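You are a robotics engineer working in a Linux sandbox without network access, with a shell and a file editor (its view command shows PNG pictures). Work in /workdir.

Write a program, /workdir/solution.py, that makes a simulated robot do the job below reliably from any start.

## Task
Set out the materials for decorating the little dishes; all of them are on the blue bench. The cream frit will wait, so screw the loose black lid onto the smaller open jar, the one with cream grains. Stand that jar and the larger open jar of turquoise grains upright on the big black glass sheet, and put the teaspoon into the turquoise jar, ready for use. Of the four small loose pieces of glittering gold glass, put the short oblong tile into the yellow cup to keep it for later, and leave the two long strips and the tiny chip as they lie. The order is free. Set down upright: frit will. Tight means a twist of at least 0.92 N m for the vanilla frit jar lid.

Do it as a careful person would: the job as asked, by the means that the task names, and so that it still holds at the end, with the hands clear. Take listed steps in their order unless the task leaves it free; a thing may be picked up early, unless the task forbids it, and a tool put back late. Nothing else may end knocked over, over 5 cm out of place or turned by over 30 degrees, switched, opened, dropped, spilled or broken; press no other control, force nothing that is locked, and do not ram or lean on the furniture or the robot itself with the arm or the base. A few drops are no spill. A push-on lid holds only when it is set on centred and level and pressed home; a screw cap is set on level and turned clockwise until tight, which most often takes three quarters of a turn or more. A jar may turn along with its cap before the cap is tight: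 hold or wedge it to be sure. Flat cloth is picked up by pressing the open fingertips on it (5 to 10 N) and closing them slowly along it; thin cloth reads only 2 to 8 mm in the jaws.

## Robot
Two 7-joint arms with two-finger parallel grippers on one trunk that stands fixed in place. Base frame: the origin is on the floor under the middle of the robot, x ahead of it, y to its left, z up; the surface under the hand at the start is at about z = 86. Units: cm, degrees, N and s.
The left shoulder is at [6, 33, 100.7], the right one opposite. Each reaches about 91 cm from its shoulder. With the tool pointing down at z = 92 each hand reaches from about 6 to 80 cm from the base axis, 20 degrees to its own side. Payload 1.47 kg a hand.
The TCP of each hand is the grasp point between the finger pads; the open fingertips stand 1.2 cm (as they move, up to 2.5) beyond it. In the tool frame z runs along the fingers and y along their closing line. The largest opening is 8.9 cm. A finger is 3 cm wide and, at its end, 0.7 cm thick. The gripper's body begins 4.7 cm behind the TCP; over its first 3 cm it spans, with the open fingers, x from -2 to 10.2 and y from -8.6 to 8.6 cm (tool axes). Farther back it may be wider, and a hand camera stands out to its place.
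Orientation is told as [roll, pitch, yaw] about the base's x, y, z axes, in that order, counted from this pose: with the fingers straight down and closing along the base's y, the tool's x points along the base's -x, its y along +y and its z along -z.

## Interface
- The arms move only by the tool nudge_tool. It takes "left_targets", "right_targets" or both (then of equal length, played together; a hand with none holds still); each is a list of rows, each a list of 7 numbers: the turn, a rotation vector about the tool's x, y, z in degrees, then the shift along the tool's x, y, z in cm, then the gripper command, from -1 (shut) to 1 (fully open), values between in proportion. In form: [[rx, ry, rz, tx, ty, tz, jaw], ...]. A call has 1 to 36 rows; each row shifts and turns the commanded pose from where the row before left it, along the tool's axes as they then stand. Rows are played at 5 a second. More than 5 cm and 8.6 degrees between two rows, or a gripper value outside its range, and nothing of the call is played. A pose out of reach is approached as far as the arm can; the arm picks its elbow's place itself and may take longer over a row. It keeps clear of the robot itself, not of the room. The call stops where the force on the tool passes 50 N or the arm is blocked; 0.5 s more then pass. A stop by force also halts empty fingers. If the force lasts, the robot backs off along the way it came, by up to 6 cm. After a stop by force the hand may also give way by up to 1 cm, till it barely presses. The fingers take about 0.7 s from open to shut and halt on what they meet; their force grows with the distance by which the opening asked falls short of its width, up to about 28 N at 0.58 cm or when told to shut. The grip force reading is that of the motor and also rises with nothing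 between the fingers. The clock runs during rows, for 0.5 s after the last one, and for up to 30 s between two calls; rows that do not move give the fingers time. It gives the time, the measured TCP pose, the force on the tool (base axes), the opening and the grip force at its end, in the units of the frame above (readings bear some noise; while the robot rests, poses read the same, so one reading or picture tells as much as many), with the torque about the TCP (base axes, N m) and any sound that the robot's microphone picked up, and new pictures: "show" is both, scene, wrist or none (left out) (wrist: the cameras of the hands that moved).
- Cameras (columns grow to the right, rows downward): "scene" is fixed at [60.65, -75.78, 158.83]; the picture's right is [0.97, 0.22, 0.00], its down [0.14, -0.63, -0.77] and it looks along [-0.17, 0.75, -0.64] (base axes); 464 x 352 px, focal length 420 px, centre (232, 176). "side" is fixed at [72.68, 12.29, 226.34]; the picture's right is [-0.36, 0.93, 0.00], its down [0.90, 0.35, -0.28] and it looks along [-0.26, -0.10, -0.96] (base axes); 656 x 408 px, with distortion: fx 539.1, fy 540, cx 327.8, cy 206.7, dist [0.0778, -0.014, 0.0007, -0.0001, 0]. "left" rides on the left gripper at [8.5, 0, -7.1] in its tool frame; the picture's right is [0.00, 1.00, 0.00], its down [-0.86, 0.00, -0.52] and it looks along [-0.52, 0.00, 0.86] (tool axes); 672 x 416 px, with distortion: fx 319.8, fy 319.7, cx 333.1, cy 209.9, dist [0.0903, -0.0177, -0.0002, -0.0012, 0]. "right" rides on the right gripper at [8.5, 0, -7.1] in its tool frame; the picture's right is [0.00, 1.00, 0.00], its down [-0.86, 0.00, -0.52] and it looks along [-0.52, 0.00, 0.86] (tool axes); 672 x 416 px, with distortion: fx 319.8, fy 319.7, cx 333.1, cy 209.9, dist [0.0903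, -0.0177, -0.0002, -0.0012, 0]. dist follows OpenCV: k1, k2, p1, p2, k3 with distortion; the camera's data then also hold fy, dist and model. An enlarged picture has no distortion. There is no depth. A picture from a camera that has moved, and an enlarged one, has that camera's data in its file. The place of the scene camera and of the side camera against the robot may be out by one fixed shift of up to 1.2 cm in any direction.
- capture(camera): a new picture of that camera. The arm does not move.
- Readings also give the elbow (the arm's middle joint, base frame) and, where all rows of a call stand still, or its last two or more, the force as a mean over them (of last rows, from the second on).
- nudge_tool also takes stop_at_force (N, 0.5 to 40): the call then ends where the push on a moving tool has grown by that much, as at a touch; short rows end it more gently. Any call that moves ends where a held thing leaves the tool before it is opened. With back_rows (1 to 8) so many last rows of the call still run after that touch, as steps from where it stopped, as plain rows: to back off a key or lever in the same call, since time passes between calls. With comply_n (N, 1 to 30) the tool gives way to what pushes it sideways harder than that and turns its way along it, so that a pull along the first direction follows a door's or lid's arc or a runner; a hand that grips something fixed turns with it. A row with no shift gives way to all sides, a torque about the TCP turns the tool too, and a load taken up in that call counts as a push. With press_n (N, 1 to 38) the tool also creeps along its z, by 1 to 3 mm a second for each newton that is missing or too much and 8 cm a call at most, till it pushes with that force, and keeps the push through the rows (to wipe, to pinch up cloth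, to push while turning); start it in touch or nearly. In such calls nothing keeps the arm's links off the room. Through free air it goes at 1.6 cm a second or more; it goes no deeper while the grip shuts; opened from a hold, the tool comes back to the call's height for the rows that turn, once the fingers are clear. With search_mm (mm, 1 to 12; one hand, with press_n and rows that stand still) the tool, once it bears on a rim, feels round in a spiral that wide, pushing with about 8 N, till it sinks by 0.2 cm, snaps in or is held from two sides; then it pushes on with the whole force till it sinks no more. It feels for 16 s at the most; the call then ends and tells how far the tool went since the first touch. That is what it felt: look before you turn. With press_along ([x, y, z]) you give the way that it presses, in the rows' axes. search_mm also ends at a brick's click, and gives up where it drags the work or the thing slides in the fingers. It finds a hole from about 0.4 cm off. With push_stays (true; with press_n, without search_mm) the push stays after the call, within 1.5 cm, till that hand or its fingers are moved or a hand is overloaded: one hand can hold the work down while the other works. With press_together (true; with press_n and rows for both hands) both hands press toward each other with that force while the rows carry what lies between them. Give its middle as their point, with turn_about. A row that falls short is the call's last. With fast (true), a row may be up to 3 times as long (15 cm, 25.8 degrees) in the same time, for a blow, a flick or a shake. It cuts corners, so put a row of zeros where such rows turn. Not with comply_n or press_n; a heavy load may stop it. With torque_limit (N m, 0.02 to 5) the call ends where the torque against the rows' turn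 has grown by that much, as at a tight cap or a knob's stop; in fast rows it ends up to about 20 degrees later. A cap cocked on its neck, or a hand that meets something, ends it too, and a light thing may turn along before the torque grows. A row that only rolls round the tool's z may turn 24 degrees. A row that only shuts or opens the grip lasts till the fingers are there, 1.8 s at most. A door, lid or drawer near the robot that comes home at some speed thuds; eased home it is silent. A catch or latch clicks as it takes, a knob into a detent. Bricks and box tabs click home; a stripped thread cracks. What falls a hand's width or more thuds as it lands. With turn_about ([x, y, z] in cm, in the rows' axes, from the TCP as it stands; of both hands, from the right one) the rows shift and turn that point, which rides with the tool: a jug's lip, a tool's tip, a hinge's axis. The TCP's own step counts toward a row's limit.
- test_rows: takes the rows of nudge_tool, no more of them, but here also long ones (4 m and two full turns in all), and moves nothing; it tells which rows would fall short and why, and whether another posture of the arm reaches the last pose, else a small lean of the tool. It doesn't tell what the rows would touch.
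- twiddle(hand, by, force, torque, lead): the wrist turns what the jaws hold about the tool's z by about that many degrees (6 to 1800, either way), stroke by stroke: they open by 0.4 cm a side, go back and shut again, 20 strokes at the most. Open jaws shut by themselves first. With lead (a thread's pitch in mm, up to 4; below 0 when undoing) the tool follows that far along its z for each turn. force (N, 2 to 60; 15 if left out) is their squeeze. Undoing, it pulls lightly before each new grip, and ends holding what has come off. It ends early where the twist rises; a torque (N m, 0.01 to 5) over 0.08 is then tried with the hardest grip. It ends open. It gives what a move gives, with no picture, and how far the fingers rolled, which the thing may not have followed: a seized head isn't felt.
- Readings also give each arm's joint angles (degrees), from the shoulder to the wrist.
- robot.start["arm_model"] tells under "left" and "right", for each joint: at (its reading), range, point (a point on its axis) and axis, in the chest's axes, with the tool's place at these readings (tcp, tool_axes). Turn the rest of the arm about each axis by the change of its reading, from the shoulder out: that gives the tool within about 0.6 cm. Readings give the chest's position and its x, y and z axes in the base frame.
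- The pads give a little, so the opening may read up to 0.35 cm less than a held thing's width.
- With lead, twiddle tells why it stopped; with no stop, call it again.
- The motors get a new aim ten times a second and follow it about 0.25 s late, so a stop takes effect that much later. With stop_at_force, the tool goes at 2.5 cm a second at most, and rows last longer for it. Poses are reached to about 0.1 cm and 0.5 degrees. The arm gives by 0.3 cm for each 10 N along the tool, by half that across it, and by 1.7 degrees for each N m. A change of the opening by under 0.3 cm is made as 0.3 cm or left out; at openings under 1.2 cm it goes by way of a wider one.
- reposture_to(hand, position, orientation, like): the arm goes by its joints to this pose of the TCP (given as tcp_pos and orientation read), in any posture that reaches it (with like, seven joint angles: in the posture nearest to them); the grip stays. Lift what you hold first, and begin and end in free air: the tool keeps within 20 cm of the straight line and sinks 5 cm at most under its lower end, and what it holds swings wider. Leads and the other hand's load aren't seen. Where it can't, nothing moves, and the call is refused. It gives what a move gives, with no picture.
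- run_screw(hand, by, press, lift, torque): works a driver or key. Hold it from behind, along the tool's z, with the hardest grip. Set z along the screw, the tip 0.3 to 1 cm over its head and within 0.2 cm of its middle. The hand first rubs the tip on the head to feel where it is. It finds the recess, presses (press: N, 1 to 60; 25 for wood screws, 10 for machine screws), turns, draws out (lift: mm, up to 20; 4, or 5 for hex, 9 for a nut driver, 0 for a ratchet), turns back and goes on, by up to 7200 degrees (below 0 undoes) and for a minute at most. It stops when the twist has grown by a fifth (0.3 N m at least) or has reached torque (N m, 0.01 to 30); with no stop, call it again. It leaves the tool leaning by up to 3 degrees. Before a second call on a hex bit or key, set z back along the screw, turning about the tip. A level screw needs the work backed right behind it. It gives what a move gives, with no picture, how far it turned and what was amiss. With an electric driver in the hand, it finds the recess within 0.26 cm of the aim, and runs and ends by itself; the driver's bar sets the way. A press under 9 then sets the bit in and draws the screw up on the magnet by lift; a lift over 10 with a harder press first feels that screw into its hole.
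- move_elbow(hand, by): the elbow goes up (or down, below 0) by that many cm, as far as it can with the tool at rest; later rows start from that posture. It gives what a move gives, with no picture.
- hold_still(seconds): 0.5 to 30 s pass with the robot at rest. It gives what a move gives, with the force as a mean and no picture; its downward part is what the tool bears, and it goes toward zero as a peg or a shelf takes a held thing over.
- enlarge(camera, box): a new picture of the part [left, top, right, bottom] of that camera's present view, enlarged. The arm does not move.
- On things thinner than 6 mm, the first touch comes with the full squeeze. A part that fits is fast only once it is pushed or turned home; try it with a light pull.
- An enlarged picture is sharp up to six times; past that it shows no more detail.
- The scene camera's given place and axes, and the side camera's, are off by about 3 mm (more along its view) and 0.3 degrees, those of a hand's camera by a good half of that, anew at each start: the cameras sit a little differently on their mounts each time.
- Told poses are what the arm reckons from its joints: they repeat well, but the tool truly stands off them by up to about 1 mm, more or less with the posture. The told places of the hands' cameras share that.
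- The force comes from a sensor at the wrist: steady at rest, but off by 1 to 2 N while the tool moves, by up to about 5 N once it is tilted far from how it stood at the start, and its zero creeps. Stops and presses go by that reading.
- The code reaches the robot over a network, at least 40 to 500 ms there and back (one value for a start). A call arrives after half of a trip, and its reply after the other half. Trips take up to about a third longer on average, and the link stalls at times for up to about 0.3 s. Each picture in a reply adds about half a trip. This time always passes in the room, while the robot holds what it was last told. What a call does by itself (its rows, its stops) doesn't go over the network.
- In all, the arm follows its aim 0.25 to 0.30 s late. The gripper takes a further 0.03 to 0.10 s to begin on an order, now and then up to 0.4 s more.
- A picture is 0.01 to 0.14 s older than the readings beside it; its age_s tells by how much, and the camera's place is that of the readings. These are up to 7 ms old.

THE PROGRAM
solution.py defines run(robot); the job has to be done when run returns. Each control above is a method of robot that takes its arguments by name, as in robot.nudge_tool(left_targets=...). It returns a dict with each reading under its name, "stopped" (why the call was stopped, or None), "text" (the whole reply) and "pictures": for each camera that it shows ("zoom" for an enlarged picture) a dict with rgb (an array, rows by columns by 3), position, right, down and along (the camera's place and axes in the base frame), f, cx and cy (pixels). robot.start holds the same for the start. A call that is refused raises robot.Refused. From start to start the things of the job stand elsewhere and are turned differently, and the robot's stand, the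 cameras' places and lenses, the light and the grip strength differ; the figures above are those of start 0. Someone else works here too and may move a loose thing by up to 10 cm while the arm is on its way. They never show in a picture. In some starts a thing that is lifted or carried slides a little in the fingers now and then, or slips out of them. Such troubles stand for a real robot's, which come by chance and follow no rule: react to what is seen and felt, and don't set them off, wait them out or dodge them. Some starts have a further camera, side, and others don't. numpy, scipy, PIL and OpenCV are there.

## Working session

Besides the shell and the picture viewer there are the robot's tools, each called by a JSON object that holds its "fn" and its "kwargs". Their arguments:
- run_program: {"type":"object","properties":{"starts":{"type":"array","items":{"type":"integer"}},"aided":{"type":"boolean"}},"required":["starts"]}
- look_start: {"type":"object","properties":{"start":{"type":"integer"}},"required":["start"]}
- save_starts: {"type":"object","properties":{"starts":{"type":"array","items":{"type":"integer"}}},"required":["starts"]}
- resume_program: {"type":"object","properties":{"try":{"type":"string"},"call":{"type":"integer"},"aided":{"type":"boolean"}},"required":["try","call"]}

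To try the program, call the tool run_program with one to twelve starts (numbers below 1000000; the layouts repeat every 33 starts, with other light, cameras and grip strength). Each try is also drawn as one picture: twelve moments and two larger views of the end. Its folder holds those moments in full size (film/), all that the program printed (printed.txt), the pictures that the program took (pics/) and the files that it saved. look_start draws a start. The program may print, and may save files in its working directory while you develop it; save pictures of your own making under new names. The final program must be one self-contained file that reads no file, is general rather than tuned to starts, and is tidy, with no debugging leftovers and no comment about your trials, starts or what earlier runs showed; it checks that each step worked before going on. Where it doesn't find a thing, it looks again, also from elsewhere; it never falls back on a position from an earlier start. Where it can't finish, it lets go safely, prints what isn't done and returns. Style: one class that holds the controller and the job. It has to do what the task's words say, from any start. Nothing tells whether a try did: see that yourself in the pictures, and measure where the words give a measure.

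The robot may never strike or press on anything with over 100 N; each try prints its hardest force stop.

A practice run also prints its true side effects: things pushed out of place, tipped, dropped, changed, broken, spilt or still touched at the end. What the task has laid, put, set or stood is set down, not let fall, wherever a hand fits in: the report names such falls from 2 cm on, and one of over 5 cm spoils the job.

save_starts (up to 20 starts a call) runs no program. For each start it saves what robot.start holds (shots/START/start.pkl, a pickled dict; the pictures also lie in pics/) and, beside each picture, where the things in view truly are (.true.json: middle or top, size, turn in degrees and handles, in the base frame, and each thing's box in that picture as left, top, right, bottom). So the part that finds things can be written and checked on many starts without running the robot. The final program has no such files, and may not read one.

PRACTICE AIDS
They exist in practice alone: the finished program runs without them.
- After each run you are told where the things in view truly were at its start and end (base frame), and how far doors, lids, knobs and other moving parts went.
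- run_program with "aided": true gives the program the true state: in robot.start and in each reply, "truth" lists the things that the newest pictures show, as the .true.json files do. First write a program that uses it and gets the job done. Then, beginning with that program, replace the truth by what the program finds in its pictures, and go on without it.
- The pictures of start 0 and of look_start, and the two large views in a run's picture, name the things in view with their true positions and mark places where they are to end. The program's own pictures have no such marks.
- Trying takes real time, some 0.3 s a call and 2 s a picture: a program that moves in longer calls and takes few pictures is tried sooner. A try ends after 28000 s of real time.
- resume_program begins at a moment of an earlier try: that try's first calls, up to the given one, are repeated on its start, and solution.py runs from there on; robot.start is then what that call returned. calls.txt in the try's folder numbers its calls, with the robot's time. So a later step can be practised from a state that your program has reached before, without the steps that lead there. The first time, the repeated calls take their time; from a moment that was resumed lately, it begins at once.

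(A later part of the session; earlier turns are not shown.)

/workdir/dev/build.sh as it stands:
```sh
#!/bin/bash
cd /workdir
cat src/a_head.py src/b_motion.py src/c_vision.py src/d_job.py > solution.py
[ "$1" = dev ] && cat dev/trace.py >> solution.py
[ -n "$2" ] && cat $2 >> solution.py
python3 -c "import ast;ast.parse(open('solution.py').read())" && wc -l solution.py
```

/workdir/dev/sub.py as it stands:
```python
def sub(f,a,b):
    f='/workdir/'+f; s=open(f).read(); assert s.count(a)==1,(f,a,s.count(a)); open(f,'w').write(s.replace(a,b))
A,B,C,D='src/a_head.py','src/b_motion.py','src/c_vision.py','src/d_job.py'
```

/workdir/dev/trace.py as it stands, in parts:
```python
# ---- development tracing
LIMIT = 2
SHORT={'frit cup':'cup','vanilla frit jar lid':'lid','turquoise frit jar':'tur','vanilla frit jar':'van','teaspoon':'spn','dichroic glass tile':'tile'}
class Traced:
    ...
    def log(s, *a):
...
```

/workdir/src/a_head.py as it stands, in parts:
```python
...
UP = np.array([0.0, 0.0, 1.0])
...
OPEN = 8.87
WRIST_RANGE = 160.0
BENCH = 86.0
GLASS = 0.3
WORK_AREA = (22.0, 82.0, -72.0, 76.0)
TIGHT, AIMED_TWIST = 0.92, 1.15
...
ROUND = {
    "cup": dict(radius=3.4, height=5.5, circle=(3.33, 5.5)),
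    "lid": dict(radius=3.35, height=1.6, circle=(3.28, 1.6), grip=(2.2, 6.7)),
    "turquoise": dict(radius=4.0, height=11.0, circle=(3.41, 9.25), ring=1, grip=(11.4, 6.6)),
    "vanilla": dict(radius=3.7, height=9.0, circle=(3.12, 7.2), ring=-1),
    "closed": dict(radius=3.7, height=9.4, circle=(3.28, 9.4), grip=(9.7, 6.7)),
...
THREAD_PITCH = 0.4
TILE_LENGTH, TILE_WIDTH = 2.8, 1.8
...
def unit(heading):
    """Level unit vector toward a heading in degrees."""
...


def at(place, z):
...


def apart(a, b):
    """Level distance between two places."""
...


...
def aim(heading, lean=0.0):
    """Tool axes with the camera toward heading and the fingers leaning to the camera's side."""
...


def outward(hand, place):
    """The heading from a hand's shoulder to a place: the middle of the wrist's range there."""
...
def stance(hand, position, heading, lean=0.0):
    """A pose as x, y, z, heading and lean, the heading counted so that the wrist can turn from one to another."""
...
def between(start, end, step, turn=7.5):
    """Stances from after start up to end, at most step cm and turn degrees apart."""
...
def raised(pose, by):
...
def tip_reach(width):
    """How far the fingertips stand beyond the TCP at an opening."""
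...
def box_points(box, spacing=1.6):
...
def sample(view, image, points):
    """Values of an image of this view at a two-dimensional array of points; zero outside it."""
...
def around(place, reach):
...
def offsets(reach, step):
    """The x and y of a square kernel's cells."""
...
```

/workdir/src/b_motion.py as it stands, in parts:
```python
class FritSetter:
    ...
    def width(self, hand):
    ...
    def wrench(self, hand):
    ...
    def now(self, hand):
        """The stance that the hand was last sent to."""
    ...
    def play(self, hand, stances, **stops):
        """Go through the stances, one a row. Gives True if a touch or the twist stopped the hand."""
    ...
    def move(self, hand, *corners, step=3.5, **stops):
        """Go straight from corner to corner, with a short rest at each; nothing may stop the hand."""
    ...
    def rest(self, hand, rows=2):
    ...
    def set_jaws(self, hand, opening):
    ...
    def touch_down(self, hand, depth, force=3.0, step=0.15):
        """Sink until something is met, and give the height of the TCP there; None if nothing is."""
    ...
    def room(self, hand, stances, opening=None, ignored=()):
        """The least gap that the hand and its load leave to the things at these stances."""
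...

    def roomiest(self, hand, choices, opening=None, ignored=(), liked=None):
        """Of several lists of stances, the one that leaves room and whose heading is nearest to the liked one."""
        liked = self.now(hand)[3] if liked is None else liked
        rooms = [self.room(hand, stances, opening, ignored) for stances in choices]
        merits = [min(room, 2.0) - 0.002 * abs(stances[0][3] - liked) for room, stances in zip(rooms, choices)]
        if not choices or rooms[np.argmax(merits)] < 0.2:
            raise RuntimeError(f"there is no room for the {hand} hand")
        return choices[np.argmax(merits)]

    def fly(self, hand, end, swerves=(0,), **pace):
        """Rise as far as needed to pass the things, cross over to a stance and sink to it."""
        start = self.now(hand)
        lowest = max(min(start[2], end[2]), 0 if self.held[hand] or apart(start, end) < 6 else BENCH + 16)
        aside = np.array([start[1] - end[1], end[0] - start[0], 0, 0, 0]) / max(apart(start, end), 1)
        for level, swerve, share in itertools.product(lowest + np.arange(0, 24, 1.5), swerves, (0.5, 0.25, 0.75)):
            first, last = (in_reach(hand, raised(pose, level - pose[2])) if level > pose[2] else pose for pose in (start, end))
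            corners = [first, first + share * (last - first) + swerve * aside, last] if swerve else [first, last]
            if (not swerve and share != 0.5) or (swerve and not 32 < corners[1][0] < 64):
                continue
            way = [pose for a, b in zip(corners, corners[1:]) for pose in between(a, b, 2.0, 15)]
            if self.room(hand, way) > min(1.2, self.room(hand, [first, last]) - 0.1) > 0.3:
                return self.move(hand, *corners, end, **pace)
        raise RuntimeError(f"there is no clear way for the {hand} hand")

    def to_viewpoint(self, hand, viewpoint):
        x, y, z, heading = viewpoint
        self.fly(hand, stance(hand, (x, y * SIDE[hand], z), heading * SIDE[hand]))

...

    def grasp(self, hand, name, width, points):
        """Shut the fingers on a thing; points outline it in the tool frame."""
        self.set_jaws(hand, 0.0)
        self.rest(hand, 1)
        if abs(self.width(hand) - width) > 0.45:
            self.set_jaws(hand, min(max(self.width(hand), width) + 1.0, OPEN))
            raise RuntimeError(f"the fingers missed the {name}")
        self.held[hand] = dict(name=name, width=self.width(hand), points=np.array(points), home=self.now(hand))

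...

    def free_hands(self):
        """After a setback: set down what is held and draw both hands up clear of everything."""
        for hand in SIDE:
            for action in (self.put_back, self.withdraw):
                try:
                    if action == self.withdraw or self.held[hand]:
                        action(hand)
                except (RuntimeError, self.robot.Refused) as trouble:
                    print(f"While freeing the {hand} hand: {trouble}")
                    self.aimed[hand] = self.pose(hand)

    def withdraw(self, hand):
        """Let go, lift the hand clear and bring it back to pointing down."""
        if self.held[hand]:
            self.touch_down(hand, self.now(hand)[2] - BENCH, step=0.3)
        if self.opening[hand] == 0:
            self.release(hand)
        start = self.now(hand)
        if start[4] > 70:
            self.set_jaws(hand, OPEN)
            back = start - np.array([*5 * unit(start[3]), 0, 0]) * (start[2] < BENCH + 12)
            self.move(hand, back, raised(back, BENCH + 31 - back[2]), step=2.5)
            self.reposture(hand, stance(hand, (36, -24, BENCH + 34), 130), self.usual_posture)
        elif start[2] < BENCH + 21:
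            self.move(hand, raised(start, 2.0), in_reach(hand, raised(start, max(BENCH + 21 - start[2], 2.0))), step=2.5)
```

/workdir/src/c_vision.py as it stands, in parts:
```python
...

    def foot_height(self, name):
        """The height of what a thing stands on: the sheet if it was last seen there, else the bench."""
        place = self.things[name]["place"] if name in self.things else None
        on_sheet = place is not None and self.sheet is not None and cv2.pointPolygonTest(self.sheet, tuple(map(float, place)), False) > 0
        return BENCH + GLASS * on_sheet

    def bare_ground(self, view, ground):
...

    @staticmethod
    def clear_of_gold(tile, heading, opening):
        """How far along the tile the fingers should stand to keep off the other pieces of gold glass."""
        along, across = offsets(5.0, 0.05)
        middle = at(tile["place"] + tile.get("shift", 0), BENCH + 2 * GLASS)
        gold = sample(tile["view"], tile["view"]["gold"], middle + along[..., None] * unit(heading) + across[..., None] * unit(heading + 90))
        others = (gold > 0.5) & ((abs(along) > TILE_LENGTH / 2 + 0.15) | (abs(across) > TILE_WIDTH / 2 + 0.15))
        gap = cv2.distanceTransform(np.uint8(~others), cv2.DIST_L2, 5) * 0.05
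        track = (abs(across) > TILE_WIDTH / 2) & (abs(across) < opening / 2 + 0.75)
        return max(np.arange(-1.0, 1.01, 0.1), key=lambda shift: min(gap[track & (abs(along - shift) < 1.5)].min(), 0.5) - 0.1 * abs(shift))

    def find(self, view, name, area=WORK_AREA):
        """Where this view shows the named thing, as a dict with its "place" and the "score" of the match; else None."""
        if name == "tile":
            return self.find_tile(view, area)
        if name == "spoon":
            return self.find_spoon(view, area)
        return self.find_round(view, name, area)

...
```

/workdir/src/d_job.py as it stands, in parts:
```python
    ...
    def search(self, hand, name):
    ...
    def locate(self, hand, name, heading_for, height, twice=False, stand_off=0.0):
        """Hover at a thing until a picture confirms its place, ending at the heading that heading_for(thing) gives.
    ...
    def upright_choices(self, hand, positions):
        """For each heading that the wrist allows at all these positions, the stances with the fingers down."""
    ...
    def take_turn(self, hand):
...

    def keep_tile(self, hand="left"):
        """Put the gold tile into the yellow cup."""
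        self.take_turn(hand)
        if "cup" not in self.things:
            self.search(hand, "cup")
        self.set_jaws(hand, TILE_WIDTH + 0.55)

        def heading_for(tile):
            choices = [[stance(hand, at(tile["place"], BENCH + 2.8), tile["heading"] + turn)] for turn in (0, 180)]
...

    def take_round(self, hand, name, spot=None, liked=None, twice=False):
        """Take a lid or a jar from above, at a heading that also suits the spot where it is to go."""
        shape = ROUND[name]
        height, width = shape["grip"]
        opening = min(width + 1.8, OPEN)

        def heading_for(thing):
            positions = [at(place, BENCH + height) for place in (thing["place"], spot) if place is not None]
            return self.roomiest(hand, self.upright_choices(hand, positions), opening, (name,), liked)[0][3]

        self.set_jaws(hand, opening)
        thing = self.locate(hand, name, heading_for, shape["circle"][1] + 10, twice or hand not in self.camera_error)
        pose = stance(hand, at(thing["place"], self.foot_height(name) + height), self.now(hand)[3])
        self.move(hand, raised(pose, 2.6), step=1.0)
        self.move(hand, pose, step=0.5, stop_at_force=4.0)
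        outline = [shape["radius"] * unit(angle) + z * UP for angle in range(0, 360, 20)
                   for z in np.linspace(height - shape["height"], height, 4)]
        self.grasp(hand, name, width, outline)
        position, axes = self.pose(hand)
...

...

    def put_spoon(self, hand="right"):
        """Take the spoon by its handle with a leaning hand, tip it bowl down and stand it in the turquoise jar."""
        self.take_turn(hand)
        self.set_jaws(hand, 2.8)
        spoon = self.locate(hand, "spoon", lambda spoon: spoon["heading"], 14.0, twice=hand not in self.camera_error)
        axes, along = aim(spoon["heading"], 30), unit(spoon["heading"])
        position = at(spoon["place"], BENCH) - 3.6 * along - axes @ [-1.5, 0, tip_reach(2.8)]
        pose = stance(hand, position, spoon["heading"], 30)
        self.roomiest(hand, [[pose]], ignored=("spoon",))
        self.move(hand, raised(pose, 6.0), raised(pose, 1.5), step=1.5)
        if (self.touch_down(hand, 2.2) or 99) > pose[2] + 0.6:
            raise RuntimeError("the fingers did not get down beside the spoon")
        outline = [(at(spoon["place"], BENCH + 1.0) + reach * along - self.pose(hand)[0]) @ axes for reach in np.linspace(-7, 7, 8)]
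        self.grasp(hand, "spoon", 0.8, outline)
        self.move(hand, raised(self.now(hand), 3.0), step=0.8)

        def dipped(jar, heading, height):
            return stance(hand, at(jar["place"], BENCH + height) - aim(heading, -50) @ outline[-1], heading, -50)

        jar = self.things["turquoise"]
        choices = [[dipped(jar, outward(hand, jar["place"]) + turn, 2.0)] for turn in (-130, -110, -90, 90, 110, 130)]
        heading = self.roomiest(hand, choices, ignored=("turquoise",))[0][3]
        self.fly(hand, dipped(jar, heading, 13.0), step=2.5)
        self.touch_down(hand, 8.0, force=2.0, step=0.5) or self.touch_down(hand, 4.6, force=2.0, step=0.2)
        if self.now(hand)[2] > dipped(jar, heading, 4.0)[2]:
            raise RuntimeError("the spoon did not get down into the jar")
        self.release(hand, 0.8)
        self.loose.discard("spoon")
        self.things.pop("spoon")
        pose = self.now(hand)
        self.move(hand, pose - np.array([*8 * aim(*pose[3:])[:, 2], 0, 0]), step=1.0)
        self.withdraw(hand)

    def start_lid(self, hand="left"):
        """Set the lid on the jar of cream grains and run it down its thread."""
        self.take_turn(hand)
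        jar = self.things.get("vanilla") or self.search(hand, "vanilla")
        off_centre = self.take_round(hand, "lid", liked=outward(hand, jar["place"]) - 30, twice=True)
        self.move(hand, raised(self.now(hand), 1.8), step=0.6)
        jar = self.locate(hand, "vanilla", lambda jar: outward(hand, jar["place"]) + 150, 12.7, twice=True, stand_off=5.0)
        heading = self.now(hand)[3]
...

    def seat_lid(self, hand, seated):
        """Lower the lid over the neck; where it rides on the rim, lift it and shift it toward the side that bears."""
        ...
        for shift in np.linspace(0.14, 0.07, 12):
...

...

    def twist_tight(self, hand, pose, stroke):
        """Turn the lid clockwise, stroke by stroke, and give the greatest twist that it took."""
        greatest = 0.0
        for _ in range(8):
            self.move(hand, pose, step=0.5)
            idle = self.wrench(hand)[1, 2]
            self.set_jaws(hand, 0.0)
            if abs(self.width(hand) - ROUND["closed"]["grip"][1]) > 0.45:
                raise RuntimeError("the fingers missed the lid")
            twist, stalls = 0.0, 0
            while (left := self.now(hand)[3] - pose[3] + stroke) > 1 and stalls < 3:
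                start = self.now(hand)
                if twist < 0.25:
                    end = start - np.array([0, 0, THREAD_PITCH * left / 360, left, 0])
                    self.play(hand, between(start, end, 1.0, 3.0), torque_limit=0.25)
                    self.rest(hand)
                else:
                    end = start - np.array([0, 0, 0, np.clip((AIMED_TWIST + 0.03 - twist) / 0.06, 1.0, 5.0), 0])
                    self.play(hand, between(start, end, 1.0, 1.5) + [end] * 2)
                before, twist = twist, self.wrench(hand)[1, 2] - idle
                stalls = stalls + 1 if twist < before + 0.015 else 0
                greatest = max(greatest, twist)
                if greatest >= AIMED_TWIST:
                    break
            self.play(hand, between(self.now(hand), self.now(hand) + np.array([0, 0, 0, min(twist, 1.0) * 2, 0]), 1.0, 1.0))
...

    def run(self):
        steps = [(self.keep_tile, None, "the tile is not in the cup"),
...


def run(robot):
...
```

```bash
cd /workdir && python3 - <<'E'
import sys; sys.path.insert(0,'dev')
from sub import *
def block(f, start, end, new):
    s=open(f).read(); a=s.index(start); b=s.index(end, a); open(f,'w').write(s[:a]+new+s[b:])

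# ---- motion
block(B,'    def roomiest(','    def fly(','''    def roomiest(self, hand, choices, opening=None, ignored=(), liked=None):
        """Of several lists of stances, the one that leaves room and whose heading is nearest to the liked one."""
        if not choices:
            raise RuntimeError(f"the {hand} wrist cannot turn that far")
        liked = self.now(hand)[3] if liked is None else liked
        return max(choices, key=lambda stances: min(self.room(hand, stances, opening, ignored), 2.0)
                   - 0.002 * abs(stances[0][3] - liked))

    def need_room(self, hand, pose, name):
        if self.room(hand, [pose], ignored=(name,)) < 0.2:
            raise RuntimeError(f"there is no room for the {hand} hand at the {name}")

''')
sub(B,'''    def to_viewpoint(self, hand, viewpoint):''','''    def skim(self, hand, name, gap):
        """Carry the load low toward a thing while the way is clear, and stop that far from it."""
        start, place = self.now(hand), self.things[name]["place"]
        way = between(start, np.array([*place, *start[2:]]), 1.0)
        clear = list(itertools.takewhile(lambda pose: apart(pose, place) > gap and self.room(hand, [pose]) > 2.5
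                                         and abs(pose[3] - outward(hand, pose)) < WRIST_RANGE, way))
        if clear:
            self.move(hand, clear[-1], step=1.0)

    def to_viewpoint(self, hand, viewpoint):''')
block(B,'    def grasp(','    def free_hands(','''    def gripping(self, hand):
        return self.reading[hand + "_grasp_force"] > 2.5

    def grasp(self, hand, name, width, points, opening=0.0):
        """Close the fingers on a thing of this width; points outline it in the tool frame."""
        self.set_jaws(hand, opening)
        self.rest(hand, 1)
        if abs(self.width(hand) - width) > 0.45 or not self.gripping(hand):
            self.set_jaws(hand, min(max(self.width(hand), width) + 0.6, OPEN))
            self.things.pop(name)
            raise RuntimeError(f"the fingers missed the {name}")
        self.held[hand] = dict(name=name, width=self.width(hand), points=np.array(points), home=self.now(hand))

    def check_hold(self, hand):
        held = self.held[hand]
        if held and (self.width(hand) < held["width"] - 0.4 or not self.gripping(hand)):
            self.held[hand] = None
            self.things.pop(held["name"])
            raise RuntimeError(f"the {held['name']} slipped out of the fingers")

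    def release(self, hand, play=1.2):
        self.held[hand] = None
        self.set_jaws(hand, min(self.width(hand) + play, OPEN))

    def put_back(self, hand):
        """Set what the hand holds down where it was taken from."""
        home = self.held[hand]["home"]
        height = max(self.now(hand)[2] - home[2], 1.8)
        self.fly(hand, raised(home, height), step=2.0)
        self.touch_down(hand, height + 1.0, step=0.3)
        self.release(hand, 0.6)

''')
sub(B,'''        if self.opening[hand] == 0:
            self.release(hand)''','''        if self.gripping(hand):
            self.release(hand)''')

# ---- vision
sub(C,'''    def find(self, view, name, area=WORK_AREA):''','''    @staticmethod
    def shows_tile_in(cup):
        """Whether a patch of the cup's pale floor is covered by gold."""
        x, y = offsets(1.8, 0.1)
        colour = sample(cup["view"], cup["view"]["colour"], at(cup["place"], BENCH + 0.5) + np.dstack([x, y, 0 * x]))
        warmth = np.log((colour[..., 0] + 0.01) / (colour[..., 2] + 0.01))[np.hypot(x, y) < 1.8]
        return np.percentile(warmth, 80) - np.percentile(warmth, 20) > 0.36

    def find(self, view, name, area=WORK_AREA):''')

# ---- job
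block(D,'    def keep_tile(','    def take_round(','''    def tile_is_kept(self, hand):
        cup = self.locate(hand, "cup", lambda _: self.now(hand)[3], 16.0, stand_off=6.5)
        if self.shows_tile_in(cup):
            self.loose.discard("tile")
        return "tile" not in self.loose

    def keep_tile(self, hand="left"):
        """Put the gold tile into the yellow cup."""
        self.take_turn(hand)
        self.set_jaws(hand, TILE_WIDTH + 0.55)
        if not {"tile", "cup"} <= self.things.keys() and self.tile_is_kept(hand):
            return

        def along_tile(tile):
            choices = [[stance(hand, at(tile["place"], BENCH + 2.8), tile["heading"] + turn)] for turn in (0, 180)]
            choices = [poses for poses in choices if abs(poses[0][3] - outward(hand, poses[0])) < WRIST_RANGE]
            return self.roomiest(hand, choices, liked=outward(hand, tile["place"]) + 60)[0][3]

        def over_cup(cup):
            return self.roomiest(hand, self.upright_choices(hand, [at(cup["place"], BENCH + 4.0)]), ignored=("cup",))[0][3]

        tile = self.locate(hand, "tile", along_tile, 11.0, twice=True)
        heading = along_tile(tile)
        along = self.clear_of_gold(tile, heading, self.width(hand))
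        pose = stance(hand, at(tile["place"], BENCH + 2.8) + along * unit(heading), heading)
        self.need_room(hand, pose, "tile")
        self.move(hand, raised(pose, 1.2), step=1.0)
        self.rest(hand, 3)
        if (self.touch_down(hand, 2.3) or 99) > pose[2] + 0.2:
            raise RuntimeError("the fingers did not get down beside the tile")
        self.grasp(hand, "tile", TILE_WIDTH, box_points((-along - 1.4, -along + 1.4, -0.9, 0.9, 2.2, 2.5)), TILE_WIDTH - 0.3)
        self.move(hand, raised(self.now(hand), 1.5), step=0.6)
        self.skim(hand, "cup", 11.0)
        cup = self.locate(hand, "cup", over_cup, 9.5, stand_off=4.0)
        heading = self.now(hand)[3]
        pose = stance(hand, at(cup["place"], BENCH + 4.1) + 0.2 * along * unit(heading), heading)
        self.need_room(hand, pose, "cup")
        self.move(hand, raised(pose, 4.9), step=1.5)
        if self.touch_down(hand, 4.9, force=2.0, step=0.4):
            if self.now(hand)[2] > pose[2] + 0.4:
                raise RuntimeError("the tile did not get down into the cup")
            self.move(hand, raised(self.now(hand), 0.3))
        self.release(hand, 0.4)
        self.things.pop("tile")
        self.move(hand, raised(self.now(hand), 1.0), step=0.5)
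        self.set_jaws(hand, 1.3)
        self.withdraw(hand)
        if not self.tile_is_kept(hand):
            raise RuntimeError("the tile is not seen in the cup")

''')
sub(D,'''        self.move(hand, raised(pose, 2.6), step=1.0)
        self.move(hand, pose, step=0.5, stop_at_force=4.0)
        outline =''','''        self.need_room(hand, pose, name)
        self.move(hand, raised(pose, 2.6), step=1.0)
        self.move(hand, pose, step=0.4, stop_at_force=4.0)
        outline =''')
block(D,'    def put_spoon(','    def seat_lid(','''    def put_spoon(self, hand="right"):
        """Take the spoon by its handle with a leaning hand, tip it bowl down and stand it in the turquoise jar."""
        self.take_turn(hand)
        self.set_jaws(hand, 2.8)
        spoon = self.locate(hand, "spoon", lambda spoon: spoon["heading"], 14.0, twice=hand not in self.camera_error)
        axes, along = aim(spoon["heading"], 30), unit(spoon["heading"])
        position = at(spoon["place"], BENCH) - 3.6 * along - axes @ [-1.5, 0, tip_reach(2.8)]
        pose = stance(hand, position, spoon["heading"], 30)
        self.need_room(hand, pose, "spoon")
        self.move(hand, raised(pose, 6.0), raised(pose, 1.5), step=1.5)
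        if (self.touch_down(hand, 2.2) or 99) > pose[2] + 0.6:
            raise RuntimeError("the fingers did not get down beside the spoon")
        outline = [(at(spoon["place"], BENCH + 1.0) + reach * along - self.pose(hand)[0]) @ axes for reach in np.linspace(-7, 7, 8)]
        self.grasp(hand, "spoon", 0.8, outline)
        self.move(hand, raised(self.now(hand), 2.0), step=0.6)
        self.skim(hand, "turquoise", 14.0)

        def dipped(jar, heading, height):
            return stance(hand, at(jar["place"], BENCH + height) - aim(heading, -50) @ outline[-1], heading, -50)

        def beside_jar(jar):
            choices = [[dipped(jar, outward(hand, jar["place"]) + turn, 2.0)] for turn in (-130, -110, -90, 90, 110, 130)]
            return self.roomiest(hand, choices, ignored=("turquoise",))[0][3]

        jar = self.locate(hand, "turquoise", beside_jar, 19.5)
        if not self.on_sheet(jar["place"], ROUND["turquoise"]["radius"] - 0.5):
            self.done.discard(self.stand_turquoise)
            raise RuntimeError("the turquoise jar is no longer on the sheet")
        heading = self.now(hand)[3]
        self.need_room(hand, dipped(jar, heading, 2.0), "turquoise")
        self.fly(hand, dipped(jar, heading, 13.0), step=2.5)
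        self.touch_down(hand, 8.0, force=2.0, step=0.5) or self.touch_down(hand, 4.6, force=2.0, step=0.2)
        if self.now(hand)[2] > dipped(jar, heading, 4.5)[2]:
            raise RuntimeError("the spoon did not get down into the jar")
        self.release(hand, 0.8)
        self.loose.discard("spoon")
        self.things.pop("spoon")
        pose = self.now(hand)
        self.move(hand, pose - np.array([*8 * aim(*pose[3:])[:, 2], 0, 0]), step=1.0)
        self.withdraw(hand)
        jar = self.locate(hand, "turquoise", lambda _: heading, 24.0)
        if self.find(jar["view"], "spoon", around(jar["place"], 15)):
            self.loose.add("spoon")
            raise RuntimeError("the spoon lies beside the jar")

    def start_lid(self, hand="left"):
        """Set the lid on the jar of cream grains and run it down its thread."""
        self.take_turn(hand)
        jar = self.things.get("vanilla") or self.search(hand, "vanilla")
        off_centre = self.take_round(hand, "lid", liked=outward(hand, jar["place"]) + 150, twice=True)
        self.move(hand, raised(self.now(hand), 1.5), step=0.6)
        self.skim(hand, "vanilla", 12.0)
        jar = self.locate(hand, "vanilla", lambda jar: outward(hand, jar["place"]) + 150, 12.7, stand_off=5.0)
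        heading = self.now(hand)[3]
        seated = stance(hand, at(jar["place"], self.foot_height("vanilla") + 10.2) - off_centre * unit(heading), heading)
        self.need_room(hand, seated, "vanilla")
        self.seat_lid(hand, seated)
        self.held[hand] = None
        self.loose = self.loose - {"lid", "vanilla"} | {"closed"}
        self.things.pop("lid")
        self.things["closed"] = self.things.pop("vanilla")
        start = raised(self.now(hand), -0.1)
        centre = start[:3] + off_centre * unit(heading)
        turns = [np.array([*(centre - off_centre * unit(heading - turn) - UP * THREAD_PITCH * turn / 450), heading - turn, 0])
                 for turn in np.arange(0, 263, 7.5)]
        clear = list(itertools.takewhile(lambda pose: self.room(hand, [pose], ignored=("closed",)) > 0.5, turns))
        self.play(hand, clear, torque_limit=0.3)
        self.release(hand)

''')
block(D,'    def twist_tight(','    def run(','''    def twist_tight(self, hand, pose, stroke):
        """Turn the lid clockwise, stroke by stroke and ever less at a time; give the greatest twist that it took."""
        greatest = 0.0
        for _ in range(8):
            self.move(hand, pose, step=0.5)
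            idle = self.wrench(hand)[1, 2]
            self.set_jaws(hand, 0.0)
            if abs(self.width(hand) - ROUND["closed"]["grip"][1]) > 0.45:
                raise RuntimeError("the fingers missed the lid")
            turned, stalls = 0.0, 0
            while turned < stroke and greatest < AIMED_TWIST and stalls < 3:
                turned += np.clip((AIMED_TWIST + 0.05 - greatest) / 0.065, 2.5, 15.0)
                end = pose - np.array([0, 0, 0, min(turned, stroke), 0])
                if self.play(hand, between(self.now(hand), end, 1.0, 3.0) + [end]):
                    raise RuntimeError("the hand was stopped while turning the lid")
                twist = self.wrench(hand)[1, 2] - idle
                stalls = stalls + 1 if 0.6 < twist < greatest + 0.02 else 0
                greatest = max(greatest, twist)
            self.release(hand)
            if greatest >= AIMED_TWIST or (stalls and greatest > TIGHT + 0.05):
                break
        return greatest

''')
sub(C,'''    def foot_height(self, name):
        """The height of what a thing stands on: the sheet if it was last seen there, else the bench."""
        place = self.things[name]["place"] if name in self.things else None
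        on_sheet = place is not None and self.sheet is not None and cv2.pointPolygonTest(self.sheet, tuple(map(float, place)), False) > 0
        return BENCH + GLASS * on_sheet
''','''    def on_sheet(self, place, margin=0.0):
        return self.sheet is not None and cv2.pointPolygonTest(self.sheet, tuple(map(float, place)), True) > margin

    def foot_height(self, name):
        """The height of what a thing stands on: the sheet if it was last seen there, else the bench."""
        return BENCH + GLASS * (name in self.things and self.on_sheet(self.things[name]["place"]))
''')
E
cat >> dev/sub.py <<'E'
def block(f, start, end, new):
    f='/workdir/'+f; s=open(f).read(); a=s.index(start); b=s.index(end, a); open(f,'w').write(s[:a]+new+s[b:])
E
grep -n "settle" src/*.py; dev/build.sh dev
```

```text
1067 solution.py
```

View /workdir/start0/pics/000_side.png

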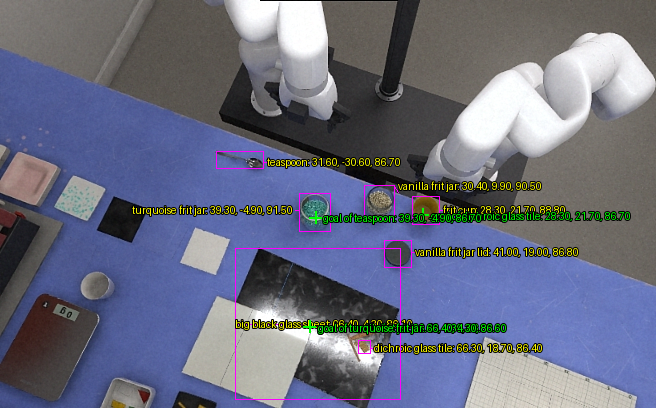

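```bash
cd /workdir && sed -i 's/^LIMIT = 2/LIMIT = 4/' dev/trace.py && dev/build.sh dev && cat > dev/st.py <<'E'
import sys,glob,re
for d in sorted(sum((glob.glob(f'/workdir/runs/{a}*') for a in sys.argv[1:]),[])):
    print('==',d.split('/')[-1], '|', open(d+'/printed.txt').read().strip().replace('\n',' | ')[-900:])
    try: L=open(d+'/log.txt').read().split('\n')
    except: continue
    seat=sum('seat_lid>touch_down' in l for l in L)
    tw=[float(re.search(r'M=\[[^,]*,[^,]*,([^\]]*)\]',l).group(1)) for l in L if 'twist_tight l' in l]
    print('     seat tries',seat,' twists',tw[-12:])
E
```

```text
1067 solution.py
```

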